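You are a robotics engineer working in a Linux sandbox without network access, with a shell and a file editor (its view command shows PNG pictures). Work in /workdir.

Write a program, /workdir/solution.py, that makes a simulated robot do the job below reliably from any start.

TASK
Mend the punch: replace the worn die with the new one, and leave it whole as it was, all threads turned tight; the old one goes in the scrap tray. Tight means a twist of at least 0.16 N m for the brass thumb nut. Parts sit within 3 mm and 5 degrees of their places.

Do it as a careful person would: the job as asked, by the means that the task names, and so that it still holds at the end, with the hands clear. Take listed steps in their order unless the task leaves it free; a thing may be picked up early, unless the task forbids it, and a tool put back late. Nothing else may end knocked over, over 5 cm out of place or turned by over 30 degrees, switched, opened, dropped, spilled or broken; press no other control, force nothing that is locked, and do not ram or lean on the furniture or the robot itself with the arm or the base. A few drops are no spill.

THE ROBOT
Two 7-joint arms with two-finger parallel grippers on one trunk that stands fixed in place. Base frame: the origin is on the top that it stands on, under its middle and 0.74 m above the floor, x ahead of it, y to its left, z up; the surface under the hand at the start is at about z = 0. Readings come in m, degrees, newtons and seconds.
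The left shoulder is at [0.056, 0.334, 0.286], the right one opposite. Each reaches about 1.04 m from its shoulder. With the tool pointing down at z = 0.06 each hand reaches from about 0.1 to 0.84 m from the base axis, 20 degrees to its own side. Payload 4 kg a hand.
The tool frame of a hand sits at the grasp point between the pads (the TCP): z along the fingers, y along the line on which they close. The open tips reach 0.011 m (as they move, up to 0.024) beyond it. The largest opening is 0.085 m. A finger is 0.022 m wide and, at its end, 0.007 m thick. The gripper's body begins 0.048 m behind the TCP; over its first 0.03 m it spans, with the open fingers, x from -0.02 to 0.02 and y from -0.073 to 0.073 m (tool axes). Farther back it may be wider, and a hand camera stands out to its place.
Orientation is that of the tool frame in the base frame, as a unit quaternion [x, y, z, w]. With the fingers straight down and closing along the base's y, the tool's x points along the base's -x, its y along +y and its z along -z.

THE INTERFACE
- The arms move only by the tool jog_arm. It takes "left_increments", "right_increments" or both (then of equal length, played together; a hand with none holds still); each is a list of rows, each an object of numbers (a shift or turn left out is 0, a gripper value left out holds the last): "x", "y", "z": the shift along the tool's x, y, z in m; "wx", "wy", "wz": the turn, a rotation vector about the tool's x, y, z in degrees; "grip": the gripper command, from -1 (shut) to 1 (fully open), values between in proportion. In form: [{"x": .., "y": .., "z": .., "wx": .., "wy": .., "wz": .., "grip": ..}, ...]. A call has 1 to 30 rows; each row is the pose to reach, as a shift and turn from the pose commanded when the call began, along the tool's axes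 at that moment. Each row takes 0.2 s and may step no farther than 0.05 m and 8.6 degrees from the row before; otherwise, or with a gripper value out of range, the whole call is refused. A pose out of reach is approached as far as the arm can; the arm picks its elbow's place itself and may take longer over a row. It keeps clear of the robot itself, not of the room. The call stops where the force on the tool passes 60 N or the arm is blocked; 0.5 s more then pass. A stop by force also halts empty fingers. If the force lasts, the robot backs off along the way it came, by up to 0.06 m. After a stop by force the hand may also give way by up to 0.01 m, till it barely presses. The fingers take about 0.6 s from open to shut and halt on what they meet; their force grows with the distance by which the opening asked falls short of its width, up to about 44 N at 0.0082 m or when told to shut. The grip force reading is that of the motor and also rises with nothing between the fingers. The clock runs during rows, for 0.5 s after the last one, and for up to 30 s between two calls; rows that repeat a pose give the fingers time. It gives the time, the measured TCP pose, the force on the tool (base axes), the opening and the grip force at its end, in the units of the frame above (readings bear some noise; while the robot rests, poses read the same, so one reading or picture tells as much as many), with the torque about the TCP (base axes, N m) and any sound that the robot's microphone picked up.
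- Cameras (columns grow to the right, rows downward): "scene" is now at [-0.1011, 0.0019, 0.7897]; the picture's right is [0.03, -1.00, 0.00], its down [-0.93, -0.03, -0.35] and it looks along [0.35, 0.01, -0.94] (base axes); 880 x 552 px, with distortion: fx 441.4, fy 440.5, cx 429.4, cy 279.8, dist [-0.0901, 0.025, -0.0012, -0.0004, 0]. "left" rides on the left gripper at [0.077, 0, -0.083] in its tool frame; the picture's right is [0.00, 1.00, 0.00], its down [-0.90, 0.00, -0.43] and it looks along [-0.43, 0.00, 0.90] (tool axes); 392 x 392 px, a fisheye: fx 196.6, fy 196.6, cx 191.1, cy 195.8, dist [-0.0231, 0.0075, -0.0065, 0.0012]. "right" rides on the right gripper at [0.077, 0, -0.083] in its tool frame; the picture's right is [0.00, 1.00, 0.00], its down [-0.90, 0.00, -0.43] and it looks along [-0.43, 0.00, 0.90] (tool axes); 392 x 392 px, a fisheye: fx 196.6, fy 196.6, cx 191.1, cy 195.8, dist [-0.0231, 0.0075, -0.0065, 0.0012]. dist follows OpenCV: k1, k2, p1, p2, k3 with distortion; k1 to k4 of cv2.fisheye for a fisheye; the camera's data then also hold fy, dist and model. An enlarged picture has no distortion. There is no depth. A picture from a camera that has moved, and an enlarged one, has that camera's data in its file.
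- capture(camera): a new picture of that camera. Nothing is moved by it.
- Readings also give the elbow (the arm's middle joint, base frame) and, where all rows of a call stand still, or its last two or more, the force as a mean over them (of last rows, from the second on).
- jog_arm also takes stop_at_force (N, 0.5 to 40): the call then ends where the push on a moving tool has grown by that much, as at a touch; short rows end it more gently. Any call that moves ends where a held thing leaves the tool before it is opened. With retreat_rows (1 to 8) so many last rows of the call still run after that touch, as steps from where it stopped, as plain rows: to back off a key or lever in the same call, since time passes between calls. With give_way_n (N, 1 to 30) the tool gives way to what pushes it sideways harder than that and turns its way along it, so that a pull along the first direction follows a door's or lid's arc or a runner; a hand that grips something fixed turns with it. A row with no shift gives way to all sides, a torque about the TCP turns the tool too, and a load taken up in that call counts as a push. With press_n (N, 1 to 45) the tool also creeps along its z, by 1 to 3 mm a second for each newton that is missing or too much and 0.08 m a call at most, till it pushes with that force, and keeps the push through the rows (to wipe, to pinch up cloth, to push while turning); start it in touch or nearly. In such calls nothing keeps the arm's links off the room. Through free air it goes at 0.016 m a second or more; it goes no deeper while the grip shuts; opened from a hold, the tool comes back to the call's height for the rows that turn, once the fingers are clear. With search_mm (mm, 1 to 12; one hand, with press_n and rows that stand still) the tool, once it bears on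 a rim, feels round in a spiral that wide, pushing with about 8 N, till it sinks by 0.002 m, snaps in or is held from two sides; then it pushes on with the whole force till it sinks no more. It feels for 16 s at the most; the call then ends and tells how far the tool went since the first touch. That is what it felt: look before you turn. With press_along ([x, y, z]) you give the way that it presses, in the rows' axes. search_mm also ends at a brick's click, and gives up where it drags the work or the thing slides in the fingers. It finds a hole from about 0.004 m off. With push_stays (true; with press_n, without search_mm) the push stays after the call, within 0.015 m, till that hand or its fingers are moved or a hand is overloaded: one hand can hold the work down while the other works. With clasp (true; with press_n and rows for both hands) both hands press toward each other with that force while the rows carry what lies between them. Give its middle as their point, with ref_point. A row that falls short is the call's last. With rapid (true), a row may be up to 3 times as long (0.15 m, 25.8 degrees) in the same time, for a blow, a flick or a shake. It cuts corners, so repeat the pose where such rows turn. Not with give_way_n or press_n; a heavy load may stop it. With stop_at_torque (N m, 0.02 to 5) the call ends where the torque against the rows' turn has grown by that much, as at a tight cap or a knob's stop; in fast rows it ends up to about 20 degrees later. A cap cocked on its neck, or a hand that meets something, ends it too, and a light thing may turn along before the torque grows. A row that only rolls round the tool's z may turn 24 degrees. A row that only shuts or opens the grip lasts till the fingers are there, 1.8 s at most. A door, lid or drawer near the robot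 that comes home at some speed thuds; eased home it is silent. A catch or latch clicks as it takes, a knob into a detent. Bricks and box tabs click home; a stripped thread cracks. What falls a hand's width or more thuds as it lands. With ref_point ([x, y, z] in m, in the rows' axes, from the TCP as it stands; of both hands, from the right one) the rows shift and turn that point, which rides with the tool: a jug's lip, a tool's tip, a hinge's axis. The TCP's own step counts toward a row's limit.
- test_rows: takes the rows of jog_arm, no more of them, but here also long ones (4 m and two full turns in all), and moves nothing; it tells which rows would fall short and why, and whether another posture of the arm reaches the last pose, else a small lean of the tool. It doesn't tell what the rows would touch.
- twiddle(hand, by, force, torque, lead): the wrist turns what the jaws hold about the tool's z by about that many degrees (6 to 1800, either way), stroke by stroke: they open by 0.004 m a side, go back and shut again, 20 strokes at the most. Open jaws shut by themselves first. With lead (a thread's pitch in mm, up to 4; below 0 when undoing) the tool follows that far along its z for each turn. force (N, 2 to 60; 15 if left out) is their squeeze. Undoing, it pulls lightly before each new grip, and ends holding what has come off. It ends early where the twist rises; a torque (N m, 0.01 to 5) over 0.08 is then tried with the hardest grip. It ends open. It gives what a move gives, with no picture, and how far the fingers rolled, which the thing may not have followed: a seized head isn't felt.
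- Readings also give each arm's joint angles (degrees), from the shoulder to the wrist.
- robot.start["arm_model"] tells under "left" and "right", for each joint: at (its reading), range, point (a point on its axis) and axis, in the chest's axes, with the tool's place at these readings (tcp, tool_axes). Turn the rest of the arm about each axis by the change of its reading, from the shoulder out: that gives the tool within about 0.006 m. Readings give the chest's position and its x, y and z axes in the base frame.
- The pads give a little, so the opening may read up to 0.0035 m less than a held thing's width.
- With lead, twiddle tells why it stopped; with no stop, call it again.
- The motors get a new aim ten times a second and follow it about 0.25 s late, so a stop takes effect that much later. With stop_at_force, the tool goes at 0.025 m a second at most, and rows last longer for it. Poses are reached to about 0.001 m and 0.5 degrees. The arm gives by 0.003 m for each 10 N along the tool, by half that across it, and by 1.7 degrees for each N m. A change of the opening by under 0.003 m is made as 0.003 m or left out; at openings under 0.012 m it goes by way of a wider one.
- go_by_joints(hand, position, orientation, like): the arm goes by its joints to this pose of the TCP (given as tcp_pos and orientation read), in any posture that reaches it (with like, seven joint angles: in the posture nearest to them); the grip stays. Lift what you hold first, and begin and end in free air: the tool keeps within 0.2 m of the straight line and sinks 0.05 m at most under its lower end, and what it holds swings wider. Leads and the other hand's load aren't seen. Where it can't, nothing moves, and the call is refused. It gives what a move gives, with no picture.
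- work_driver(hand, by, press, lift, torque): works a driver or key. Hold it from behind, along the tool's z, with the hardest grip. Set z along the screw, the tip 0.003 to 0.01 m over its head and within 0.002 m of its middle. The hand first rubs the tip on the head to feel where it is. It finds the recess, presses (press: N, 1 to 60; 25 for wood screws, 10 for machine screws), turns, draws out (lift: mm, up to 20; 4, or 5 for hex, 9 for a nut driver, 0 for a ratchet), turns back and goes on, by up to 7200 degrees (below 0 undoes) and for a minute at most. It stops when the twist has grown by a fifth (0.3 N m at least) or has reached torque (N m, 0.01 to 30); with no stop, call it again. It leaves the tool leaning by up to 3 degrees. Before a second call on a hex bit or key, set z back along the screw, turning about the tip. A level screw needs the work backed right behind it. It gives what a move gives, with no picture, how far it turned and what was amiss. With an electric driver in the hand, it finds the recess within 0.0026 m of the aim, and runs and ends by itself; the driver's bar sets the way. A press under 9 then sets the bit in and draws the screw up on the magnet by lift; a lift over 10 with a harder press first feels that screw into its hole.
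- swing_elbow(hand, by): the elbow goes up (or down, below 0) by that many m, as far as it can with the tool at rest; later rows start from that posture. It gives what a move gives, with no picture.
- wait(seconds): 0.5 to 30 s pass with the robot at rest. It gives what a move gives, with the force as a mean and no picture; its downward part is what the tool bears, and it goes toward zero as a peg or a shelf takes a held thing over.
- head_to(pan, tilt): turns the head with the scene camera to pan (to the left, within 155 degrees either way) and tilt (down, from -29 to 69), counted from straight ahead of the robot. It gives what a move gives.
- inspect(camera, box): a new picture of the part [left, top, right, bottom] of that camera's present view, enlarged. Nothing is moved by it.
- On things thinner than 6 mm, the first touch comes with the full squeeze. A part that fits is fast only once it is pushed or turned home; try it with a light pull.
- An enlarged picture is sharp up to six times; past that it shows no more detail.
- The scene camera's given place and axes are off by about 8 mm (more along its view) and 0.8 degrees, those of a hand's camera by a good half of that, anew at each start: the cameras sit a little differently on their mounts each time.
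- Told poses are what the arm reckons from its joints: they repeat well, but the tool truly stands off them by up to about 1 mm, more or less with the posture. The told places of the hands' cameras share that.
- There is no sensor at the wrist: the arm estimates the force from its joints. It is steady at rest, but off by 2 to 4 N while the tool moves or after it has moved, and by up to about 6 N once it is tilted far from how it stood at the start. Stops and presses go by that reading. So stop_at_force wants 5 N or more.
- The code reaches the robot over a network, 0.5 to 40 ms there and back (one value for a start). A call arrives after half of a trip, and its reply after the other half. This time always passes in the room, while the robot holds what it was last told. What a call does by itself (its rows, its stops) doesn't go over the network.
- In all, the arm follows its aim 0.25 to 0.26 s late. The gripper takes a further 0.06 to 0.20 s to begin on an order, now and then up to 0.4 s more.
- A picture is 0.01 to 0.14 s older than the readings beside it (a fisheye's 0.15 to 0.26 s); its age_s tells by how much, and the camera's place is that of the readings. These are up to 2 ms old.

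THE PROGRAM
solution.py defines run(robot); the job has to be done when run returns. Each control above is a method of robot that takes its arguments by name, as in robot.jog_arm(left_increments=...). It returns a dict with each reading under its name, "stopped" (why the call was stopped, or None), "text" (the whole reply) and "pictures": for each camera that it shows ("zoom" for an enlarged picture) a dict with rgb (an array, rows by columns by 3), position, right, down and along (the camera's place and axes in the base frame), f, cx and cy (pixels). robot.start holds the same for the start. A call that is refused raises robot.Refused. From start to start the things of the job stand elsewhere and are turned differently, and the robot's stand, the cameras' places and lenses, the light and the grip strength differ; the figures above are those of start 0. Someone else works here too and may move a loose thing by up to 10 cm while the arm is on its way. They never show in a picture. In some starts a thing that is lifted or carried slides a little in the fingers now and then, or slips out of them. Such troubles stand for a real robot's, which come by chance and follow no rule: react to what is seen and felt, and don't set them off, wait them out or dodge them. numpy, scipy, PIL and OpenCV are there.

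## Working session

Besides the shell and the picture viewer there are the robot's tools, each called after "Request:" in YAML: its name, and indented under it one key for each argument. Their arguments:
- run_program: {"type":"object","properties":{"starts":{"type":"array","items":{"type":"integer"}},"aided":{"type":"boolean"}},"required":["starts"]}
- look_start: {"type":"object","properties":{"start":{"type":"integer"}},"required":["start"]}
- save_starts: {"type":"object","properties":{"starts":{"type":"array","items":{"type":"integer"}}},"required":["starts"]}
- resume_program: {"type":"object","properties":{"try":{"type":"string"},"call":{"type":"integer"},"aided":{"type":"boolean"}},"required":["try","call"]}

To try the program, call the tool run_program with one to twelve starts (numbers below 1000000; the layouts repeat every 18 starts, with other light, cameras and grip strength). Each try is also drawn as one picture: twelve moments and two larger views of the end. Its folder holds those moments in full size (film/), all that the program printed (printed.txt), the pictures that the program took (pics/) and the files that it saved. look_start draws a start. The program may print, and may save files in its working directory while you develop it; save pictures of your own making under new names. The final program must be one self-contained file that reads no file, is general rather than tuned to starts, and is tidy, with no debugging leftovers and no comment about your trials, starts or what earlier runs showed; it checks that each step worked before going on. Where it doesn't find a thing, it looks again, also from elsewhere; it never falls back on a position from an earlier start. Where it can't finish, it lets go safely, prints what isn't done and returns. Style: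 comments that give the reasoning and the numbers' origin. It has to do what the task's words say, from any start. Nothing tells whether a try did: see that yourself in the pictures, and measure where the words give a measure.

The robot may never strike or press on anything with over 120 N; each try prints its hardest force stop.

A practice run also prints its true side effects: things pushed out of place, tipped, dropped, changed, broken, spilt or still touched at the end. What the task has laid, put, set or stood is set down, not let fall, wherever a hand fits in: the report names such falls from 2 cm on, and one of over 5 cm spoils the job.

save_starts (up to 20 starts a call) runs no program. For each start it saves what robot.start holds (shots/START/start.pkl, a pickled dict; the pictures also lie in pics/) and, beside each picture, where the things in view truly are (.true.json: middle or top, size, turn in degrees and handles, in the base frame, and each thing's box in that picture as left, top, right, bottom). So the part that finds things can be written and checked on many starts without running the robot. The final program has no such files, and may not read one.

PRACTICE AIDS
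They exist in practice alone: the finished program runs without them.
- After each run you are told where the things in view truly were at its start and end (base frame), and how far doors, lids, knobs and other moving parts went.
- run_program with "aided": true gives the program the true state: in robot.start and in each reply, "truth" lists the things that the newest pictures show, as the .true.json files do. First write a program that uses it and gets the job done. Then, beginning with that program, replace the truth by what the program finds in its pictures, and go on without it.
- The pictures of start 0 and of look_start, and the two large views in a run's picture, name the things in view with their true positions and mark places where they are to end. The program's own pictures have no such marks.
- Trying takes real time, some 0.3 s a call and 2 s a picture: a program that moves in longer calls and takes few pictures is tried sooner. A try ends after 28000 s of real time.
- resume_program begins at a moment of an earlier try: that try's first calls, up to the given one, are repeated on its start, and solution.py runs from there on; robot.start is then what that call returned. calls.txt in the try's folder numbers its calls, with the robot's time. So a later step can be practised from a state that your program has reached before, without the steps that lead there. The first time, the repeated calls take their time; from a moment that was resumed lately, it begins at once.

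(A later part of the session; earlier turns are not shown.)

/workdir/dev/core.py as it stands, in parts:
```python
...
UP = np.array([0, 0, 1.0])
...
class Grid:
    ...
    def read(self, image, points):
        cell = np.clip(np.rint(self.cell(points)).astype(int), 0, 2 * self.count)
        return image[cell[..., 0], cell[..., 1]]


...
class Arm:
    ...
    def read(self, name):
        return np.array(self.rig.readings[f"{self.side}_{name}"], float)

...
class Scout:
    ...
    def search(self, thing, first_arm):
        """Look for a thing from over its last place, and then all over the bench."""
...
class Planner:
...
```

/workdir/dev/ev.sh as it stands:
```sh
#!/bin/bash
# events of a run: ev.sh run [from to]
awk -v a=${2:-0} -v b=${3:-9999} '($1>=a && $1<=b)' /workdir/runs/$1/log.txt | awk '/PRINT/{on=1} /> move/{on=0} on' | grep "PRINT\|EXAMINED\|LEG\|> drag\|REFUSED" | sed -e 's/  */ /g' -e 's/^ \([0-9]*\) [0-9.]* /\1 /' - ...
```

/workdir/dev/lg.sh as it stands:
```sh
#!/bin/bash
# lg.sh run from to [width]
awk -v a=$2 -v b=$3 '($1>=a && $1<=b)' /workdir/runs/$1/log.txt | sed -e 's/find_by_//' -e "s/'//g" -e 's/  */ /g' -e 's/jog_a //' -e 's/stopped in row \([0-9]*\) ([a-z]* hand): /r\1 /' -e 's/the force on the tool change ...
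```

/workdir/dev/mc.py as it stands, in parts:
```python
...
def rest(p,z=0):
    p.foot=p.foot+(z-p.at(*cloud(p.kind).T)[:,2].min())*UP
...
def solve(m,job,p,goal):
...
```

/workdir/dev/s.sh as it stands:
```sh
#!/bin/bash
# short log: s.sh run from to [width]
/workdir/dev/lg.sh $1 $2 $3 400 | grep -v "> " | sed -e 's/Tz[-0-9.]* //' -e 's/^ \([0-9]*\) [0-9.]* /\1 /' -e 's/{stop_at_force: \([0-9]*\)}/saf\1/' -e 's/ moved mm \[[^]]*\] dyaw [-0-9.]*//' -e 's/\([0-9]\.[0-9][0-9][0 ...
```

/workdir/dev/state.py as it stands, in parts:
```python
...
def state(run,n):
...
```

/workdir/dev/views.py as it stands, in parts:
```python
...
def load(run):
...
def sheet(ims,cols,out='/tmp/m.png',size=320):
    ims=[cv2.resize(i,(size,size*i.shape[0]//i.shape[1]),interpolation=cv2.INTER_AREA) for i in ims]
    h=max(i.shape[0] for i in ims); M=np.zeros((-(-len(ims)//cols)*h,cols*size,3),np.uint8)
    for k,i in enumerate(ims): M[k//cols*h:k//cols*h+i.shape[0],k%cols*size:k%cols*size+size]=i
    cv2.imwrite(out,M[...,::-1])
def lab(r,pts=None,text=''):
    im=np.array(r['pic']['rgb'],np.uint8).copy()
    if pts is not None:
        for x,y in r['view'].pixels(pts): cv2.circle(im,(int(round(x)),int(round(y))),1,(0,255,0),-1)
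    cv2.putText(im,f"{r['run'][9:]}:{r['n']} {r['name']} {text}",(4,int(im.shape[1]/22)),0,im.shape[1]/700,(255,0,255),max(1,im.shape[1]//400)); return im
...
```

```bash
cd /workdir; export OMP_NUM_THREADS=1; cat > dev/try_state.py <<'E'
import sys,time; sys.path.insert(0,'/workdir/dev')
from state import *
import mc
for a in sys.argv[1:]:
    run,n,name,goal=a.split(':'); job,T,scene=state(run,int(n)); p=T[name]; t=time.time()
    if 'holder' not in name and not (int(n)<140): T['holder plate'].foot=job.room.rest.foot+.045*UP
    if run=='019_start49': T['right spring'].foot=np.array([.33,.04,0])
    d=Planner.choose_drag
    def cd(self,part):
        r=d(self,part); print(' drag',r[0].side,r[1],r[2][:2]); return r
    Planner.choose_drag=cd
    print(a,p.middle,p.yaw,mc.solve(job.rig.robot,job,p,T.get(goal)),p.yaw,'%.0fs'%(time.time()-t),flush=True)
    Planner.choose_drag=d
E
python3 dev/try_state.py "019_start40:399:holder plate:punch" "019_start40:187:holder plate:rest" "019_start42:467:holder plate:punch" "019_start49:400:stripper plate:" & python3 dev/try_state.py "019_start39:255:stripper plate:" "019_start53:348:stripper plate:" "019_start41:255:worn die:scrap tray" "019_start37:390:left spring:punch"; wait
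```

```text
 drag right [ 0.251 -0.022  0.034 20.     0.   ] [ 0.02  -0.035]
019_start39:255:stripper plate: [ 0.251 -0.022  0.005] -101.0 (True, ' drag r0>0') 270.0 2s
019_start40:399:holder plate:punch [0.163 0.383 0.053] -112.0 (True, ' l-40>-40 r-17>-17') -82.8 2s
019_start53:348:stripper plate: [ 0.123 -0.169  0.005] 300.0 (True, ' l0>0') 300.0 1s
019_start41:255:worn die:scrap tray [ 0.329 -0.408  0.01 ] 158.0 (True, ' l24>24') -53.0 1s
019_start40:187:holder plate:rest [ 0.402 -0.058  0.023] 141.0 (True, ' r0>0_ r-50>40') -129.0 2s
019_start37:390:left spring:punch [0.229 0.172 0.016] -90.0 (False, ' nodrag') -90.0 1s
019_start42:467:holder plate:punch [0.219 0.126 0.045] -104.0 (True, ' r10>10 r10>10') -103.1 1s
019_start49:400:stripper plate: [0.24  0.073 0.023] -104.0 (True, ' r10>20') 270.0 1s
```

```bash
cd /workdir; rm -f /tmp/snap*.pkl; (OMP_NUM_THREADS=1 nice -n 19 python3 dev/mc.py 3 1 0 1 2 3 4 5 6 7 8 9 10 11 12 13 14 15 16 17 > /tmp/mc.txt 2>&1 &)
```

```text
(no output)
```

Request:
run_program:
  starts: [54,55,56,57,58,59,62,63,66,67,68,71]
  aided: true

```text
start 54: the program ran to its end; ended at 2375 s after 1219 calls; force stops 0; side effects: none; picture: runs/020_start54/film.png
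truly, at the start (base frame, m): new die middle [0.045, -0.131, 0.01], turned -87.0 degrees; yellow stripper plate middle [0.143, 0.107, 0.042], turned -88.0 degrees; red urethane spring middle [0.141, 0.165, 0.063], turned -88.0 degrees; red urethane spring middle [0.145, 0.049, 0.063], turned -88.0 degrees; punch holder plate middle [0.143, 0.107, 0.082], turned -88.0 degrees; brass thumb nut middle [0.141, 0.165, 0.104], turned -88.0 degrees; brass thumb nut middle [0.145, 0.049, 0.104], turned -88.0 degrees; worn die middle [0.143, 0.107, 0.026], turned -88.0 degrees; scrap tray top [0.214, -0.18, 0.005], turned -88.0 degrees; leaflet middle [0.397, 0.177, 0.133], turned -94.0 degrees; red scrap tray middle [0.214, -0.18, 0.016], turned -88.0 degrees; ear defenders middle [0.484, -0.42, 0.041], turned -78.0 degrees
truly, at the end (base frame, m): new die middle [0.143, 0.107, 0.026], turned -102.0 degrees; yellow stripper plate middle [0.143, 0.108, 0.042], turned -88.0 degrees; red urethane spring middle [0.14, 0.166, 0.063], turned 134.0 degrees; red urethane spring middle [0.145, 0.05, 0.063], turned -85.0 degrees; punch holder plate middle [0.143, 0.108, 0.082], turned -88.0 degrees; brass thumb nut middle [0.351, -0.232, 0.009], turned 1.0 degrees; brass thumb nut middle [0.219, 0.253, 0.009], turned -18.0 degrees; worn die middle [0.214, -0.18, 0.015], turned -147.0 degrees; scrap tray top [0.213, -0.18, 0.005], turned -87.0 degrees; safety goggles middle [0.463, 0.641, 0.037], turned -103.0 degrees
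1030: Stopped: the left nut could not be moved.
END sim 2375 calls 1030 cpu 494

start 55: the program ran to its end; ended at 2023 s after 939 calls; force stops 0; side effects: none; picture: runs/020_start55/film.png
truly, at the start (base frame, m): new die middle [0.025, -0.155, 0.01], turned -45.0 degrees; yellow stripper plate middle [0.156, -0.022, 0.042], turned -91.0 degrees; red urethane spring middle [0.158, 0.036, 0.063], turned -91.0 degrees; red urethane spring middle [0.155, -0.08, 0.063], turned -91.0 degrees; punch holder plate middle [0.156, -0.022, 0.082], turned -91.0 degrees; brass thumb nut middle [0.158, 0.036, 0.104], turned -91.0 degrees; brass thumb nut middle [0.155, -0.08, 0.104], turned -91.0 degrees; worn die middle [0.156, -0.022, 0.026], turned -91.0 degrees; scrap tray top [0.21, -0.313, 0.005], turned -91.0 degrees; leaflet middle [0.459, 0.035, 0.133], turned -98.0 degrees; ear defenders middle [0.465, -0.569, 0.041], turned -81.0 degrees; red scrap tray middle [0.21, -0.313, 0.016], turned -91.0 degrees
truly, at the end (base frame, m): yellow stripper plate middle [0.156, -0.022, 0.042], turned -91.0 degrees; red urethane spring middle [0.157, 0.036, 0.063], turned -119.0 degrees; red urethane spring middle [0.156, -0.08, 0.063], turned 152.0 degrees; punch holder plate middle [0.156, -0.022, 0.082], turned -91.0 degrees; brass thumb nut middle [0.158, 0.036, 0.104], turned 81.0 degrees; brass thumb nut middle [0.155, -0.08, 0.104], turned -62.0 degrees; worn die middle [0.208, -0.315, 0.015], turned -45.0 degrees; scrap tray top [0.21, -0.313, 0.005], turned -91.0 degrees
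END sim 2023 calls 829 cpu 468

start 56: the program ran to its end; ended at 772 s after 367 calls; force stops 0; side effects: none; picture: runs/020_start56/film.png
truly, at the start (base frame, m): new die middle [0.107, -0.059, 0.01], turned -128.0 degrees; yellow stripper plate middle [0.161, 0.082, 0.042], turned -95.0 degrees; punch holder plate middle [0.161, 0.082, 0.082], turned -95.0 degrees; brass thumb nut middle [0.166, 0.14, 0.104], turned -95.0 degrees; brass thumb nut middle [0.156, 0.024, 0.104], turned -95.0 degrees; scrap tray top [0.195, -0.212, 0.005], turned -95.0 degrees; leaflet middle [0.403, 0.001, 0.133], turned -93.0 degrees; red scrap tray middle [0.195, -0.212, 0.016], turned -95.0 degrees
truly, at the end (base frame, m): 
296: Stopped: the right nut could not be moved.
END sim 772 calls 300 cpu 125

start 57: the program ran to its end; ended at 1699 s after 802 calls; force stops 0; side effects: none; picture: runs/020_start57/film.png
truly, at the start (base frame, m): new die middle [0.004, -0.149, 0.01], turned -6.0 degrees; yellow stripper plate middle [0.172, -0.016, 0.042], turned -100.0 degrees; red urethane spring middle [0.182, 0.041, 0.063], turned -100.0 degrees; red urethane spring middle [0.162, -0.073, 0.063], turned -100.0 degrees; punch holder plate middle [0.172, -0.016, 0.082], turned -100.0 degrees; brass thumb nut middle [0.182, 0.041, 0.104], turned -100.0 degrees; brass thumb nut middle [0.162, -0.073, 0.104], turned -100.0 degrees; scrap tray top [0.18, -0.312, 0.005], turned -100.0 degrees; leaflet middle [0.42, -0.169, 0.133], turned -110.0 degrees; ear defenders middle [0.391, -0.604, 0.041], turned -90.0 degrees; red scrap tray middle [0.18, -0.312, 0.016], turned -100.0 degrees
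truly, at the end (base frame, m): 
END sim 1699 calls 712 cpu 322

start 58: the program ran to its end; ended at 1509 s after 755 calls; force stops 0; side effects: none; picture: runs/020_start58/film.png
truly, at the start (base frame, m): new die middle [0.229, 0.124, 0.01], turned -142.0 degrees; yellow stripper plate middle [0.119, 0.108, 0.042], turned -83.0 degrees; red urethane spring middle [0.112, 0.166, 0.063], turned -83.0 degrees; red urethane spring middle [0.126, 0.05, 0.063], turned -83.0 degrees; punch holder plate middle [0.119, 0.108, 0.082], turned -83.0 degrees; brass thumb nut middle [0.112, 0.166, 0.104], turned -83.0 degrees; brass thumb nut middle [0.126, 0.05, 0.104], turned -83.0 degrees; scrap tray top [0.216, -0.172, 0.005], turned -83.0 degrees; leaflet middle [0.378, 0.264, 0.133], turned -74.0 degrees; safety goggles middle [0.39, 0.667, 0.037], turned -98.0 degrees; red scrap tray middle [0.216, -0.172, 0.016], turned -83.0 degrees
truly, at the end (base frame, m): new die middle [0.119, 0.108, 0.026], turned -128.0 degrees; yellow stripper plate middle [0.119, 0.108, 0.042], turned -83.0 degrees; red urethane spring middle [0.112, 0.165, 0.063], turned -19.0 degrees; red urethane spring middle [0.126, 0.05, 0.063], turned -71.0 degrees; punch holder plate middle [0.119, 0.108, 0.082], turned -83.0 degrees; brass thumb nut middle [0.112, 0.166, 0.104], turned 83.0 degrees; brass thumb nut middle [0.126, 0.05, 0.104], turned -115.0 degrees; worn die middle [0.215, -0.172, 0.015], turned -135.0 degrees; scrap tray top [0.216, -0.172, 0.005], turned -83.0 degrees; safety goggles middle [0.39, 0.667, 0.037], turned -98.0 degrees
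END sim 1509 calls 658 cpu 193

start 59: the program ran to its end; ended at 1244 s after 655 calls; force stops 0; side effects: none; picture: runs/020_start59/film.png
truly, at the start (base frame, m): new die middle [0.298, -0.218, 0.01], turned -49.0 degrees; yellow stripper plate middle [0.199, -0.247, 0.042], turned -59.0 degrees; red urethane spring middle [0.169, -0.197, 0.063], turned -59.0 degrees; red urethane spring middle [0.229, -0.297, 0.063], turned -59.0 degrees; punch holder plate middle [0.199, -0.247, 0.082], turned -59.0 degrees; brass thumb nut middle [0.169, -0.197, 0.104], turned -59.0 degrees; brass thumb nut middle [0.229, -0.297, 0.104], turned -59.0 degrees; scrap tray top [0.4, -0.465, 0.005], turned -59.0 degrees; red scrap tray middle [0.4, -0.465, 0.016], turned -59.0 degrees; leaflet middle [0.473, -0.108, 0.133], turned -53.0 degrees; ear defenders middle [0.751, -0.545, 0.041], turned -49.0 degrees
truly, at the end (base frame, m): yellow stripper plate middle [0.199, -0.247, 0.042], turned -59.0 degrees; red urethane spring middle [0.169, -0.198, 0.063], turned -59.0 degrees; red urethane spring middle [0.228, -0.297, 0.063], turned 20.0 degrees; punch holder plate middle [0.199, -0.247, 0.082], turned -59.0 degrees; brass thumb nut middle [0.169, -0.197, 0.104], turned 84.0 degrees; brass thumb nut middle [0.229, -0.297, 0.104], turned 44.0 degrees; worn die middle [0.399, -0.466, 0.015], turned -12.0 degrees; scrap tray top [0.4, -0.465, 0.005], turned -59.0 degrees; leaflet middle [0.473, -0.108, 0.133], turned -53.0 degrees; safety goggles middle [0.223, 0.374, 0.037], turned -74.0 degrees
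END sim 1244 calls 587 cpu 134

start 62: the program ran to its end; ended at 653 s after 304 calls; force stops 0; side effects: none; picture: runs/020_start62/film.png
truly, at the start (base frame, m): new die middle [0.259, 0.018, 0.01], turned -8.0 degrees; yellow stripper plate middle [0.17, 0.096, 0.042], turned -87.0 degrees; red urethane spring middle [0.168, 0.153, 0.063], turned -87.0 degrees; red urethane spring middle [0.173, 0.038, 0.063], turned -87.0 degrees; punch holder plate middle [0.17, 0.096, 0.082], turned -87.0 degrees; brass thumb nut middle [0.168, 0.153, 0.104], turned -87.0 degrees; brass thumb nut middle [0.173, 0.038, 0.104], turned -87.0 degrees; scrap tray top [0.245, -0.191, 0.005], turned -87.0 degrees; leaflet middle [0.46, 0.107, 0.133], turned -76.0 degrees; red scrap tray middle [0.245, -0.191, 0.016], turned -87.0 degrees; ear defenders middle [0.518, -0.427, 0.041], turned -77.0 degrees
truly, at the end (base frame, m): new die middle [0.274, 0.089, 0.01], turned -9.0 degrees; yellow stripper plate middle [0.17, 0.096, 0.042], turned -87.0 degrees; red urethane spring middle [0.173, 0.038, 0.063], turned -87.0 degrees; punch holder plate middle [0.17, 0.096, 0.082], turned -87.0 degrees; brass thumb nut middle [0.168, 0.153, 0.111], turned 164.0 degrees; brass thumb nut middle [0.378, -0.218, 0.009], turned 21.0 degrees; scrap tray top [0.245, -0.191, 0.005], turned -87.0 degrees
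249: Stopped: the left nut does not come off.
END sim 653 calls 253 cpu 60

start 63: the program ran to its end; ended at 1996 s after 1069 calls; force stops 0; side effects: none; picture: runs/020_start63/film.png
truly, at the start (base frame, m): new die middle [0.267, -0.028, 0.01], turned 15.0 degrees; yellow stripper plate middle [0.174, 0.097, 0.042], turned -84.0 degrees; red urethane spring middle [0.168, 0.155, 0.063], turned -84.0 degrees; red urethane spring middle [0.181, 0.04, 0.063], turned -84.0 degrees; punch holder plate middle [0.174, 0.097, 0.082], turned -84.0 degrees; brass thumb nut middle [0.168, 0.155, 0.104], turned -84.0 degrees; brass thumb nut middle [0.181, 0.04, 0.104], turned -84.0 degrees; scrap tray top [0.266, -0.184, 0.005], turned -84.0 degrees; leaflet middle [0.466, 0.148, 0.133], turned -82.0 degrees; red scrap tray middle [0.266, -0.184, 0.016], turned -84.0 degrees; ear defenders middle [0.552, -0.404, 0.041], turned -74.0 degrees
truly, at the end (base frame, m): yellow stripper plate middle [0.174, 0.097, 0.042], turned -83.0 degrees; red urethane spring middle [0.168, 0.156, 0.063], turned -77.0 degrees; punch holder plate middle [0.174, 0.098, 0.082], turned -84.0 degrees; brass thumb nut middle [0.168, 0.155, 0.104], turned 125.0 degrees; brass thumb nut middle [0.181, 0.04, 0.104], turned 36.0 degrees; worn die middle [0.266, -0.184, 0.015], turned -118.0 degrees; scrap tray top [0.266, -0.184, 0.005], turned -84.0 degrees; safety goggles middle [0.454, 0.652, 0.037], turned -99.0 degrees
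END sim 1996 calls 925 cpu 290

start 66: the program ran to its end; ended at 1203 s after 590 calls; force stops 0; side effects: none; picture: runs/020_start66/film.png
truly, at the start (base frame, m): new die middle [0.274, 0.162, 0.01], turned 100.0 degrees; yellow stripper plate middle [0.176, 0.085, 0.042], turned -103.0 degrees; red urethane spring middle [0.19, 0.141, 0.063], turned -103.0 degrees; punch holder plate middle [0.176, 0.085, 0.082], turned -103.0 degrees; brass thumb nut middle [0.19, 0.141, 0.104], turned -103.0 degrees; brass thumb nut middle [0.163, 0.029, 0.104], turned -103.0 degrees; scrap tray top [0.167, -0.211, 0.005], turned -103.0 degrees; leaflet middle [0.497, 0.091, 0.133], turned -99.0 degrees; safety goggles middle [0.628, 0.512, 0.037], turned -118.0 degrees
truly, at the end (base frame, m): new die middle [0.176, 0.085, 0.026], turned 161.0 degrees; yellow stripper plate middle [0.176, 0.085, 0.042], turned -104.0 degrees; red urethane spring middle [0.189, 0.142, 0.063], turned 109.0 degrees; punch holder plate middle [0.176, 0.085, 0.082], turned -103.0 degrees; brass thumb nut middle [0.19, 0.141, 0.104], turned 67.0 degrees; brass thumb nut middle [0.163, 0.029, 0.104], turned -99.0 degrees; worn die middle [0.165, -0.213, 0.015], turned 165.0 degrees; scrap tray top [0.167, -0.211, 0.005], turned -103.0 degrees; ear defenders middle [0.362, -0.515, 0.041], turned -93.0 degrees
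END sim 1203 calls 534 cpu 130

start 67: the program ran to its end; ended at 1475 s after 709 calls; force stops 0; side effects: none; picture: runs/020_start67/film.png
truly, at the start (base frame, m): new die middle [0.081, -0.195, 0.01], turned 0.0 degrees; yellow stripper plate middle [0.148, 0.118, 0.042], turned -90.0 degrees; red urethane spring middle [0.148, 0.176, 0.063], turned -90.0 degrees; red urethane spring middle [0.148, 0.06, 0.063], turned -90.0 degrees; punch holder plate middle [0.148, 0.118, 0.082], turned -90.0 degrees; brass thumb nut middle [0.148, 0.176, 0.104], turned -90.0 degrees; brass thumb nut middle [0.148, 0.06, 0.104], turned -90.0 degrees; scrap tray top [0.189, -0.052, 0.005], turned -137.0 degrees; leaflet middle [0.434, 0.159, 0.133], turned -92.0 degrees
truly, at the end (base frame, m): new die middle [0.148, 0.118, 0.026], turned 42.0 degrees; yellow stripper plate middle [0.148, 0.118, 0.042], turned -90.0 degrees; red urethane spring middle [0.149, 0.176, 0.063], turned -23.0 degrees; red urethane spring middle [0.148, 0.06, 0.063], turned -91.0 degrees; punch holder plate middle [0.148, 0.118, 0.082], turned -90.0 degrees; brass thumb nut middle [0.148, 0.176, 0.104], turned -124.0 degrees; brass thumb nut middle [0.148, 0.06, 0.104], turned 36.0 degrees; worn die middle [0.187, -0.054, 0.015], turned 109.0 degrees; scrap tray top [0.189, -0.052, 0.005], turned -137.0 degrees
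END sim 1476 calls 631 cpu 224

start 68: the program ran to its end; ended at 2556 s after 1277 calls; force stops 0; side effects: none; picture: runs/020_start68/film.png
truly, at the start (base frame, m): new die middle [0.166, -0.002, 0.01], turned -94.0 degrees; yellow stripper plate middle [0.134, 0.142, 0.042], turned -82.0 degrees; red urethane spring middle [0.127, 0.2, 0.063], turned -82.0 degrees; red urethane spring middle [0.142, 0.085, 0.063], turned -82.0 degrees; punch holder plate middle [0.134, 0.142, 0.082], turned -82.0 degrees; brass thumb nut middle [0.127, 0.2, 0.104], turned -82.0 degrees; brass thumb nut middle [0.142, 0.085, 0.104], turned -82.0 degrees; scrap tray top [0.233, -0.137, 0.005], turned -82.0 degrees; leaflet middle [0.407, 0.124, 0.133], turned -95.0 degrees; red scrap tray middle [0.233, -0.137, 0.016], turned -82.0 degrees; safety goggles middle [0.401, 0.703, 0.037], turned -97.0 degrees
truly, at the end (base frame, m): yellow stripper plate middle [0.134, 0.143, 0.042], turned -82.0 degrees; red urethane spring middle [0.126, 0.2, 0.063], turned 35.0 degrees; red urethane spring middle [0.142, 0.085, 0.063], turned 38.0 degrees; punch holder plate middle [0.134, 0.142, 0.082], turned -82.0 degrees; brass thumb nut middle [0.127, 0.2, 0.104], turned -69.0 degrees; brass thumb nut middle [0.142, 0.085, 0.104], turned -21.0 degrees; worn die middle [0.234, -0.141, 0.015], turned -164.0 degrees; scrap tray top [0.233, -0.137, 0.005], turned -82.0 degrees; safety goggles middle [0.401, 0.703, 0.037], turned -97.0 degrees
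END sim 2556 calls 1081 cpu 514

start 71: the program ran to its end; ended at 1247 s after 630 calls; force stops 0; side effects: none; picture: runs/020_start71/film.png
truly, at the start (base frame, m): new die middle [0.124, -0.031, 0.01], turned -89.0 degrees; yellow stripper plate middle [0.21, -0.157, 0.042], turned -75.0 degrees; red urethane spring middle [0.224, -0.213, 0.063], turned -75.0 degrees; punch holder plate middle [0.21, -0.157, 0.082], turned -75.0 degrees; brass thumb nut middle [0.195, -0.1, 0.104], turned -75.0 degrees; brass thumb nut middle [0.224, -0.213, 0.104], turned -75.0 degrees; scrap tray top [0.271, -0.379, 0.005], turned 102.0 degrees; leaflet middle [0.412, 0.008, 0.133], turned -70.0 degrees; ear defenders middle [0.655, -0.598, 0.041], turned -65.0 degrees; red scrap tray middle [0.271, -0.379, 0.016], turned 102.0 degrees
truly, at the end (base frame, m): yellow stripper plate middle [0.209, -0.157, 0.042], turned -75.0 degrees; red urethane spring middle [0.195, -0.1, 0.063], turned -75.0 degrees; red urethane spring middle [0.225, -0.213, 0.063], turned -76.0 degrees; punch holder plate middle [0.21, -0.157, 0.082], turned -75.0 degrees; brass thumb nut middle [0.195, -0.1, 0.104], turned -42.0 degrees; brass thumb nut middle [0.224, -0.213, 0.104], turned -157.0 degrees; worn die middle [0.271, -0.38, 0.015], turned -70.0 degrees; scrap tray top [0.271, -0.38, 0.005], turned 102.0 degrees
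END sim 1248 calls 570 cpu 145
```

```bash
cd /workdir; grep -c "STAGED" runs/020_*/log.txt | cut -d: -f2 | tr '\n' ' '; echo; grep -c OK /tmp/mc.txt; grep -v ^OK /tmp/mc.txt | tr -d "'()" | cut -c1-170; echo; dev/ev.sh 020_start62 0 260; dev/s.sh 020_start62 158 200 190 | head -50
```

```text
5 5 1 4 5 5 1 3 5 5 5 5 
51
FAIL 302090 left spring roll 0 yaw 248 at 0.26,0.26,0.02 [-12, holder plate, 1, rest]  nodrag 2s
FAIL 303080 new die roll -90 yaw 31 at 0.02,-0.21,0.02 [65, pedestal, 108, scrap tray]  l-20>60 drag drag drag drag drag drag 18s
Traceback most recent call last:
  File "/workdir/dev/mc.py", line 70, in <module>
    seed=intsys.argv[1]*100000+n*1000+j*10+k; p,goal=setupm,job,s,seed; room=job.room; o=p.middle-room.base.foot; t=time.time
                                                       ~~~~~^^^^^^^^^^^^^^
  File "/workdir/dev/mc.py", line 52, in setup
    job.pilot.make_room_forjob.rig.arms[side==right]; setarmm,job,side,np.r_[w[:2],.2,w[3],0]; p=N[name]; fallroom,p,w[:2],w[3]+hy,rng
    ~~~~~~~~~~~~~~~~~~~~~~~^^^^^^^^^^^^^^^^^^^^^^^^^^^^^
  File "/workdir/dev/core.py", line 1199, in make_room_for
    self.parkother
    ~~~~~~~~~^^^^^^^
  File "/workdir/dev/core.py", line 1183, in park
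    self.travel_to_bestarm, poses, self.room.costarm, poses, hand_ballsarm.opening - outward / 30
    ~~~~~~~~~~~~~~~~~~~^^^^^^^^^^^^^^^^^^^^^^^^^^^^^^^^^^^^^^^^^^^^^^^^^^^^^^^^^^^^^^^^^^^^^^^^^^^^^^^^
  File "/workdir/dev/core.py", line 1174, in travel_to_best
    raise NoWayf"the {arm.side} hand cannot get where it is needed"
core.NoWay: the left hand cannot get where it is needed

78 STAGED right nut tilt 0.0 [0.3 -0.03 0.07]
83 the right nut is not in the fingers
97 EX [0.276 -0.011 0.006] ypr -13 -1 -177 s0.78 
108 EX [0.259 0.020 0.01] ypr -70 0 0 s0.76 
108 LEG right 40 w 0.029 top [-1 0. -0.1] pick [0.280 -0.021 0.024 112 40] put [0.380 -0.305 0.027 -90 -45] None
134 EX [0.387 -0.287 0.015] ypr -180 -16 91 s0.87 [0.8 1] top -6 tilt 90/90
136 LEG left -40 w 0.029 top [0.3 0. 1] pick [0.387 -0.271 0.028 90 -40] put [0.371 -0.213 0.030 345 35] None
171 EX [0.381 -0.217 0.011] ypr 11 0 0 s0.66 [3 0.3] top 0.0 tilt 0/0
249 Stopped: the left nut does not come off.
249 Not done: left nut to the bench; holder plate to the rest; right spring to the bench; left spring to the bench; stripper plate to the bench; worn 
158 . l 15 p [0.259 0.080 0.189] y269.8 l-0.1 w0.045 F [0.1 2.2 -1.8] 
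160 SEE edges pic 160 new die scores [0.24] at [0.212 0.017 0. ] miss mm [-61.9 -71.6] top 0.0 tilt 0/0
160 ! Lost in calibrate: the new die is not where it seemed to be
161 . l 10 p [0.377 -0.136 0.219] y269.8 l-0.2 w0.045 F [0.1 1. -0.9] 
163 SEE find_fallen pic 163 right nut scores [0.96] at [0.382 -0.216 -0.001] miss mm [4.8 -0.1] top -0.3 tilt 7/0
165 SEE find_fallen pic 165 right nut scores [0.96, 0.95] at [0.382 -0.218 -0.001] miss mm [4.2 -0.1] top -1.1 tilt 1/0
166 . l 9 p [0.382 -0.218 0.159] y230.1 l0.0 w0.045 F [1.6 1.4 -1.3] 
168 SEE find_fallen pic 168 right nut scores [0.95, 0.87, 0.38] at [0.380 -0.219 0.002] miss mm [2.6 -1. ] top 2.8 tilt 2/0
169 . l 23 p [0.382 -0.218 0.16 ] y10.0 l-0.0 w0.045 F [-0.8 -0.7 -0.7] 
171 SEE find_fallen pic 171 right nut scores [0.96, 0.91, 0.82] at [0.379 -0.214 0.001] miss mm [1.6 3.1] top 1.6 tilt 0/0
171 EXAMINED [0.381 -0.217 0.011 ] ypr 11 0 0 s0.66 miss mm [3.6 0.3] top 0.0 tilt 0/0
172 . l 17 p [0.330 0.349 0.168] y47.9 l-0.1 w0.045 F [0.8 1. -1.8] 
173 . l 17 p [0.060 0.709 0.252 ] y90.2 l-0.1 w0.045 F [1.4 -1.2 -1.2] 
173 LEG right 0 w 0.029 top [0. 0. 1.] pick [0.167 0.154 0.123 345. 0. ] put [0.254 0.234 0.027 60. 0. ] onto None
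174 . r 1 p [0.059 -0.709 0.252] y269.8 l-0.1 w0.045 F [-1. -0.9 0.3] 
175 . r 18 p [0.480 -0.320 0.173] y-49.3 l-0.0 w0.045 F [0.3 0.8 0.9] 
176 . swing r 0 {by: 0.3} p [0.480 -0.320 0.173] y-49.3 l-0.0 w0.045 F [0.7 -0.1 1.5] REACHw 1 
177 . r 18 p [0.167 0.156 0.173 ] y-15.2 l-0.0 w0.045 F [1.2 0.9 0.1] 
179 SEE edges pic 179 left nut scores [0.85, 0.38, 0.35] at [0.166 0.154 0.096 ] miss mm [-1.2 1.9] top 0.0 tilt 0/0
180 . r 2 p [0.166 0.154 0.151 ] y-14.8 l-0.1 w0.045 F [0.5 0.2 1.6] 
181 . r 6 saf10 p [0.166 0.155 0.123 ] y-14.8 l0.0 w0.045 F [-0.9 -1.2 1. ] 
182 . r 1 p [0.166 0.154 0.123] y-14.8 l0.0 w0.030 F [-0.7 -1.7 1. ] 
183 . r 12 p [0.167 0.153 0.123] y131.0 l-0.3 w0.029 F [-2.8 -3.3 0.5] REACHw 10 (row 10: joint 6, 7 at its end (1 is at the shoulder); short by 0.001 m and 4.0 degrees) 
184 . r 12 p [0.167 0.154 0.124] y-15.1 l-0.1 w0.030 F [0.1 -1.9 -0.8] 
185 . r 12 p [0.167 0.154 0.125] y131.1 l0.3 w0.030 F [-2.5 5.4 0.9] REACHw 10 (row 10: joint 6, 7 at its end (1 is at the shoulder); short by 0.001 m and 4.0 degrees) 
186 . r 12 p [0.169 0.154 0.124] y-15.6 l0.2 w0.029 F [1.8 2.6 1.9] 
187 . r 12 p [0.166 0.155 0.124] y130.9 l0.2 w0.029 F [-1.8 6.8 0.9] REACHw 10 (row 10: joint 6, 7 at its end (1 is at the shoulder); short by 0.0 m and 4.0 degrees) 
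188 . r 12 p [0.169 0.153 0.124] y-15.1 l-0.2 w0.030 F [1.1 1.7 1.9] 
189 . r 12 p [0.166 0.155 0.124] y130.9 l0.3 w0.030 F [-4.3 10.1 0. ] REACHw 10 (row 10: joint 6, 7 at its end (1 is at the shoulder); short by 0.002 m and 4.0 degrees) 
190 . r 12 p [0.169 0.153 0.126] y-15.1 l-0.2 w0.029 F [0.1 4.3 0.6] 
191 . r 12 p [0.166 0.155 0.126] y131.0 l0.6 w0.029 F [-0.9 13.6 1. ] REACHw 10 (row 10: joint 6, 7 at its end (1 is at the shoulder); short by 0.001 m and 4.0 degrees) 
192 . r 12 p [0.170 0.153 0.125] y-15.1 l0.1 w0.030 F [2.6 4.2 0.9] 
193 . r 12 p [0.166 0.155 0.126] y131.0 l0.7 w0.030 F [-1. 13.5 -0.9] REACHw 10 (row 10: joint 6, 7 at its end (1 is at the shoulder); short by 0.001 m and 4.0 degrees) 
194 . r 12 p [0.168 0.153 0.125] y-15.1 l-0.1 w0.029 F [1.5 5.6 1. ] 
195 . r 12 p [0.166 0.154 0.126] y131.3 l0.5 w0.029 F [1.3 12.8 0. ] REACHw 10 (row 10: joint 6, 7 at its end (1 is at the shoulder); short by 0.001 m and 4.0 degrees) 
196 . r 12 p [0.168 0.154 0.126] y-14.9 l-0.0 w0.029 F [0.6 7.4 1. ] 
197 . r 12 p [0.166 0.154 0.126] y131.0 l0.4 w0.029 F [-1.3 14. 0.7] REACHw 10 (row 10: joint 6, 7 at its end (1 is at the shoulder); short by 0.0 m and 4.0 degrees) 
198 . r 12 p [0.169 0.153 0.127] y-15.2 l0.1 w0.029 F [1.6 8.2 0.1] 
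199 . r 12 p [0.167 0.154 0.128 ] y131.1 l0.4 w0.029 F [0. 12.6 -0.6] REACHw 10 (row 10: joint 6, 7 at its end (1 is at the shoulder); short by 0.0 m and 4.0 degrees) 
200 . r 12 p [0.169 0.153 0.127] y-14.9 l0.2 w0.030 F [2. 7.8 1. ] 
```

```bash
cd /workdir; dev/ev.sh 020_start56 0 300 | cut -c1-130 | uniq -f1 | head -28; echo; dev/ev.sh 020_start54 0 1100 | tac | sed '/STAGED/q' | tac | cut -c1-130 | head -34
```

```text
74 STAGED right nut tilt 0.0 [0.16 0.02 0.15]
79 the right nut is not in the fingers
93 EX [0.290 -0.087 0.006] ypr -9 -1 -178 s0.77 [-0.5 -0.2] top 0.8 tilt 178/180
93 there is no way to carry the right nut
96 > drag right nut
102 the right nut had to be drawn aside
118 EX [0.290 -0.087 0.006] ypr 20 -4 -179 s0.80 
118 there is no way to carry the right nut
121 > drag right nut
127 the right nut had to be drawn aside
144 EX [0.290 -0.087 0.006] ypr -4 -3 -178 s0.80 [-0.3 -0.2] top 0.9 tilt 176/180
144 LEG right 70 w 0.029 top [-1 0. -0.] pick [0.273 -0.087 0.021 360 70] put [0.279 -0.365 0.031 60 -20] None
150 the fingers met something at the right nut
166 EX [0.290 -0.087 0.006] ypr 13 -3 -179 s0.79 [-0.3 -0.3] top 0.7 tilt 177/180
166 LEG right 70 w 0.029 top [-1 0. -0.] pick [0.273 -0.087 0.021 360 70] put [0.279 -0.365 0.031 60 -20] None
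172 the fingers met something at the right nut
188 EX [0.290 -0.087 0.006] ypr -2 -2 -178 s0.88 [-0.3 -0.3] top 0.5 tilt 177/180
188 > drag right nut
194 the right nut had to be drawn aside
209 EX [0.290 -0.087 0.006] ypr -9 -1 -178 s0.85 [-0.4 -0.2] top 0.4 tilt 178/180
209 there is no way to carry the right nut
215 > drag right nut
221 the right nut had to be drawn aside
238 EX [0.290 -0.087 0.006] ypr -10 -2 -177 s0.82 [-0.3 0.8] top 1 tilt 177/180
238 there is no way to carry the right nut
244 > drag right nut
250 the right nut had to be drawn aside
267 EX [0.290 -0.087 0.006] ypr -9 -1 -178 s0.84 [-0.4 0.7] top 0.5 tilt 178/180

705 STAGED left nut tilt 0.0 [0.33 -0.17 0.07]
710 the left nut is not in the fingers
724 EX [0.350 -0.231 0.007] ypr 3 -7 179 s0.61 [-0.8 0.1] top 1 tilt 173/180
738 EX [0.188 0.091 0.110] ypr 87 -7 118 s0.62 [-31 -161] top 108 tilt 117/0
739 LEG right 0.0 w 0.017 top [0. -1 0.] pick [0.188 0.091 0.127 90 0.] put [0.344 -0.198 0.032 30 0.] None
747 the fingers did not close on the left nut alone
765 EX no 0.31 [-62 -136] top 29 tilt 85/0
773 EX no 0.42 [-59 -202] top 30 tilt 84/0
781 EX [0.163 0.114 0.058] ypr 91 -3 110 s0.56 [-56 -138] top 57 tilt 110/0
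792 EX no 0.00 [-75 -79] top 21 tilt 110/0
794 EX no 0.00 [-0.4 135] top 49 tilt 116/0
802 EX [0.127 0.159 0.025] ypr -88 1 106 s0.62 [-89 -93] top 24 tilt 106/0
814 EX [0.112 0.162 0.075] ypr -89 -1 113 s0.69 [-105 -90] top 74 tilt 113/0
814 LEG right -50 w 0.029 top [0.3 0. 1] pick [0.090 0.161 0.083 181 -50] put [0.346 -0.099 0.032 105 45] None
821 the fingers did not close on the left nut alone
835 EX no 0.37 [1 64] top 20 tilt 60/0
843 EX no 0.41 [-26 60] top 28 tilt 54/0
845 EX no 0.00 [-89 -65] top 29 tilt 91/0
856 EX [0.073 0.117 0.128] ypr 91 1 -125 s0.56 [-145 -135] top 127 tilt 125/0
864 EX [0.098 0.156 0.103] ypr -85 5 116 s0.77 [-119 -96] top 102 tilt 115/0
864 > drag left nut
868 the left nut had to be drawn aside
882 EX no 0.42 [6 72] top 6 tilt 58/0
890 EX no 0.45 [-19 72] top 6 tilt 54/0
892 EX no 0.00 [-30 -29] top 76 tilt 173/0
903 EX [0.070 0.108 0.129] ypr 95 -4 -129 s0.63 [-148 -144] top 127 tilt 128/0
911 EX [0.092 0.154 0.114] ypr -88 0 117 s0.80 [-126 -98] top 113 tilt 117/0
911 LEG right -50 w 0.029 top [0.3 0. 1] pick [0.074 0.154 0.123 181 -50] put [0.35 -0.100 0.027 120 50] None
918 the fingers did not close on the left nut alone
938 EX no 0.38 [-19 70] top 7 tilt 59/0
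940 EX no 0.00 [3 70] top 12 tilt 55/0
942 EX no 0.00 [-35 -24] top 76 tilt 168/0
953 EX [0.066 0.104 0.131] ypr 93 -1 -130 s0.64 [-152 -148] top 129 tilt 130/0
953 LEG right -10 w 0.029 top [1 0. -0.] pick [0.067 0.104 0.152 181 -10] put [0.29 -0.310 0.029 -90 30] None
```

```bash
cd /workdir; export OMP_NUM_THREADS=1; dev/lg.sh 020_start62 135 135 200; dev/lg.sh 020_start62 174 186 300 | grep -o "^ *[0-9]* \|J[-0-9,]*" | tr '\n' ' '; dev/s.sh 020_start62 208 222 130; dev/s.sh 020_start56 97 102;  dev/s.sh 020_start56 122 127 | grep saf; dev/s.sh 020_start56 147 150; python3 - <<'E'
import sys; sys.path.insert(0,'dev')
from views import *
ims=[]
for run,ns in ((56,(85,87,93)),(54,(718,721,724,858,861,864,905,908,911))):
    ims+=[lab(r) for r in load(f'020_start{run}') if r['n'] in ns]
sheet(ims,4)
E
```

```text
 135 336.4 . r 28 p [ 0.0594 -0.7089 0.2523] y269.7 l-0.2 w0.0456 F [ 0.2 -1.7 0.3] Tz-0.07 J-137,59,-108,101,-124,-100,118 
 174  J-121,17,-40,101,-168,-66,167  175  J-36,36,-57,102,-146,-61,97  176  J-16,26,-24,103,-168,-54,118  177  J54,38,-39,87,-154,-64,66  179   180  J54,40,-39,89,-153,-61,65  181  J56,42,-36,91,-152,-57,64  182  J56,42,-36,91,-152,-57,64  182   183  J46,91,-117,90,-89,-118,175  184  J48,48,-53,90,-139,-63,54  185  J46,91,-117,91,-89,-117,176  186  J48,47,-52,90,-139,-63,54 208 . r 12 p [0.170 0.153 0.128] y-15.3 l-0.3 w0.029 F [0.6 11. 0. ] 
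209 . r 12 p [0.166 0.154 0.128] y131.4 l0.9 w0.029 F [2. 27.8 -0.1] REACHw 10 (row 10: joint 6, 7 at its end (1 is at the shoulde
210 . r 12 p [0.171 0.153 0.131] y-15.6 l-0.1 w0.029 F [2.5 12.3 1.5] 
211 . r 12 p [0.168 0.153 0.132] y131.0 l0.7 w0.029 F [2.4 23.8 -0.6] REACHw 10 (row 10: joint 6, 7 at its end (1 is at the should
212 . r 3 p [0.168 0.152 0.133] y131.0 l0.6 w0.029 F [2.7 26.1 -10.5] 
213 . r 2 p [0.168 0.152 0.133] y131.0 l0.8 w0.029 F [1.6 21.5 0.4] 
214 . r 12 p [0.171 0.153 0.130] y-15.1 l-0.3 w0.029 F [0.6 13.2 0. ] 
215 . r 12 p [0.168 0.152 0.131] y131.2 l0.5 w0.029 F [3.7 22. 2.1] REACHw 10 (row 10: joint 6, 7 at its end (1 is at the shoulder
216 . r 3 p [0.168 0.152 0.131] y131.3 l0.4 w0.029 F [4.1 24.2 -7.5] 
217 . r 2 p [0.168 0.152 0.131] y131.3 l0.4 w0.029 F [3.4 22.1 1.8] 
218 . r 12 p [0.170 0.153 0.129] y-14.9 l-0.1 w0.029 F [1.5 14.1 0.8] 
219 . r 12 p [0.168 0.152 0.131] y131.2 l0.6 w0.029 F [3.3 22.6 3.2] REACHw 10 (row 10: joint 6, 7 at its end (1 is at the shoulde
220 . r 3 p [0.168 0.152 0.131] y131.3 l0.3 w0.029 F [3.7 25.2 -8. ] 
221 . r 2 p [0.168 0.152 0.131] y131.3 l0.5 w0.029 F [2.8 22.4 3.3] 
222 . r 12 p [0.170 0.153 0.129 ] y-15.1 l-0.3 w0.029 F [0. 16.8 1.5] 
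97 . l 1 p [0.061 0.710 0.251] y90.2 l0.1 w0.000 F [-0.7 -0.7 1.4] 
98 . l 17 p [0.404 0.389 0.094] y43.2 l15.8 w0.000 F [-0.2 -0.6 0.1] 
99 . l 17 p [0.278 -0.087 0.095] y-0.1 l29.9 w0.000 F [1.1 -0.5 0.4] 
100 . l 19 saf8 p [0.278 -0.086 0.041] y0.0 l29.9 w0.000 F [-0.3 -0.3 1.8] STOP r16 touch 
101 . l 11 {press_n: 8, press_along: [-0.4988461784681873, -0.0, 0.866410343578237]} p [0.242 -0.086 0.026] y0.3 l30.3 w0.000 F [6.5 -0.7 9.1] 
102 . l 3 p [0.238 -0.086 0.072] y0.1 l29.9 w0.000 F [0.3 -1.3 -0.9] 
102 ! Lost in drag: the right nut had to be drawn aside
102 PRINT the right nut had to be drawn aside; trying again
125 . l 19 saf8 p [0.278 -0.087 0.041] y-0.1 l30.3 w0.000 F [-1.2 1.3 1.5] STOP r16 touch 
147 . r 17 p [0.274 -0.088 0.071] y0.9 l69.6 w0.045 F [1.5 0.7 -1.5] 
148 . r 2 p [0.273 -0.087 0.049] y0.7 l69.6 w0.045 F [0.8 1.6 -0.7] 
149 . r 6 saf10 p [0.273 -0.087 0.029] y0.6 l70.0 w0.045 F [0.7 2.5 -2.6] STOP r6 touch 
150 . r 3 p [0.273 -0.087 0.080] y0.8 l70.0 w0.045 F [0.4 3.2 -4.2] 
150 ! Missed in take: the fingers met something at the right nut
150 PRINT the fingers met something at the right nut; trying again
150 TEST 13 right hand would fall short: row 11, 12, 13 (row 11: the arm would meet the robots body; short by 0.026 m and 0.0 degrees; another posture of the arm reaches 
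```

View /tmp/m.png

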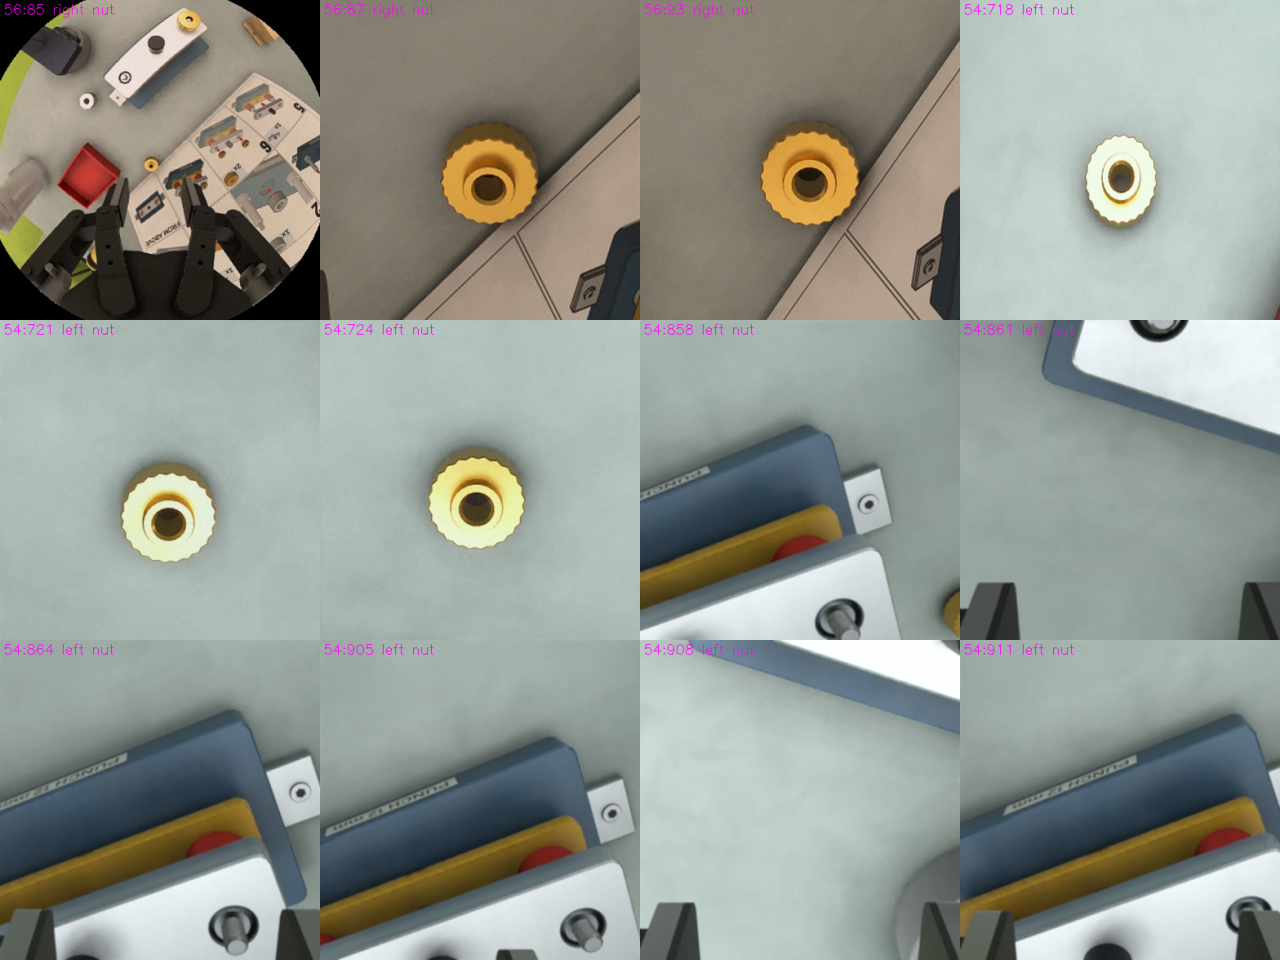

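```bash
cd /workdir; export OMP_NUM_THREADS=1; cat dev/exam.py | head -30; python3 - <<'E'
import pickle,glob,re
f=open('runs/020_start62/tape.pkl','rb'); st=pickle.load(f); print([r for r in st['arm_model']['right']['range']])
for run in sorted(glob.glob('runs/019_*')+glob.glob('runs/020_*')):
    L=open(run+'/log.txt').read().split('\n'); s=''
    fl={'l':False,'r':False}
    for i,l in enumerate(L):
        g=re.search(r'\. (\w+) ([lr]) .* J(\S+)',l)
        if g:
            J=list(map(int,g[3].split(',')))
            if (J[5]<0)!=fl[g[2]]: fl[g[2]]=J[5]<0; s+=f" {l[:4].strip()}{g[2]}{'-+'[J[5]>=0]}"
            if g[1]=='go_by': s+=f" [go {l[:4].strip()} {g[3]}]"
        if 'REFUSED go_by' in l: s+=' [REF '+l[30:150]+']'
    if s: print(run[5:],s)
E
grep -h " l6[4-9]\.\| l70\." runs/019_*/log.txt runs/020_*/log.txt | grep stop_at_force | sed 's/  */ /g' | cut -c1-150 | head -12; grep -n "^ 136" runs/020_start62/log.txt | cut -c1-200
```

```text
"""replay the joint fits of Scout.examine"""
import sys,re,glob
sys.path.insert(0,'/workdir/dev')
from replay import *
def groups(run):
    G=[];cur=None
    for l in open(f'/workdir/runs/{run}/log.txt'):
        if '> examine' in l: cur=[]
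        elif 'EXAMINED' in l: G.append(cur); cur=None
        elif cur is not None and 'find_fallen' in l: cur.append(int(l.split('pic')[1].split()[0]))
    R={r['n']:r for r in load(run) if r['f']=='find_fallen'}
    return [[R[n] for n in g] for g in G]
if __name__=='__main__':
  for run in sys.argv[1:]:
    for g in groups(run):
        views=[];starts=[];single=[]
        for r in g:
            f=find_fallen(r['view'],r['thing'],*r['args']); single.append(round(float(f[0][0]),2) if f else 0)
            f=[s for sc,s in f if sc>.45][:5]
            if f: views.append(r['view']); starts+=[s.posed(s.middle+a*unit(s.middle-r['view'].eye)) for s in f for a in np.linspace(-.012,.012,5)]
        fits=best_first(refine(views,s,ANYHOW) for s in starts)
        if not fits: print(run,g[0]['n'],single); continue
        sc,s=fits[0]
        up=refine(views,s.posed(s.middle,s.yaw,0,0),UPRIGHT)
        print(run[4:],g[0]['n'],g[0]['name'],single,'joint %.2f'%sc,'tipped',s.tipped,'low %.1f'%(1000*s.at(*cloud(s.kind).T)[:,2].min()),miss(g[0]['kind'],s,g[-1]['pic']['truth']).round(1),'| up %.2f z %.1f'%(up[0],up[1].foot[2]*1000))
[[-175.0, 175.0], [-126.0, 126.0], [-175.0, 175.0], [2.0, 145.0], [-175.0, 175.0], [-117.0, 117.0], [-175.0, 175.0]]
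019_start36  [go 3 -88,13,3,103,-1,64,1]
019_start41  237l- 240l+
019_start46  [go 3 -88,13,2,102,-0,64,0]
019_start49  [go 3 -90,13,0,103,0,64,0] 426r- 431r+
019_start52  147r- 150r+ 217r- 218r+
019_start53  76l- 79l+
020_start54  [go 3 -88,13,3,102,-1,64,1] 392r- 395r+
020_start56  146r- 152r+ 168r-
020_start57  238r- 243r+ 264r- 269r+ 461r- 464r+
020_start58  100r- 216r+
020_start59  244l- 247l+
020_start62  116r-
020_start63  776r- 780r+ [go 841 -88,13,3,102,-1,64,1]
020_start66  [go 3 -88,13,2,102,-0,64,1] 190r- 193r+
020_start67  [go 3 -88,13,3,102,-1,64,1]
020_start68  391r- 396r+ [go 464 -88,13,3,103,-1,64,1] 702l- 901l+ 926l-
 137 343.8 . jog_a r 16 {'stop_at_force': 8} p [ 0.316 -0.3602 0.0213] y59.8 l70.0 w0.0297 F [ 2.3 4.6 -3.4] Tz-0.13 J-97,80,-34,126,-21,34,155 STOP s
 220 535.5 . jog_a r 16 {'stop_at_force': 8} p [ 0.3978 -0.2056 0.0222] y90.0 l70.2 w0.0300 F [2.4 0.3 0.6] Tz0.61 J-49,75,-30,114,-41,45,161 STOP sto
 149 388.6 . jog_a r 6 {'stop_at_force': 10} p [ 0.2734 -0.0873 0.0297] y0.6 l70.0 w0.0456 F [ 0.7 2.5 -2.6] Tz-0.02 J86,78,-26,135,-93,-94,-32 STOP s
 171 443.8 . jog_a r 6 {'stop_at_force': 10} p [ 0.2736 -0.0871 0.0274] y0.7 l69.8 w0.0456 F [ 2.5 -0.5 -1.7] Tz0.22 J85,79,-26,135,-93,-95,-32 STOP s
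 826 1752.8 . jog_a l 16 {'stop_at_force': 8} p [0.3331 0.479 0.0234] y-45.1 l65.1 w0.0292 F [-0.8 -2.8 2.6] Tz0.19 J70,-76,142,121,-17,36,145 STOP st
165: 136  339.5    . swing r 0 {'by': 0.3} p [ 0.0598 -0.7091  0.2524] y269.8 l0.0 w0.0456 F [-1.3 -2.   0.7] Tz-0.17 J-121,17,-40,101,-168,-66,167  REACHw 1  
166: 136  339.5    LEG left -40.0 w 0.0293 top [0.3 0.  1. ] pick [  0.3877  -0.271    0.0288  90.5418 -40.    ] put [  0.3715  -0.2137   0.0302 345.      35.    ] onto None
167: 136  339.5   > take right nut 
```

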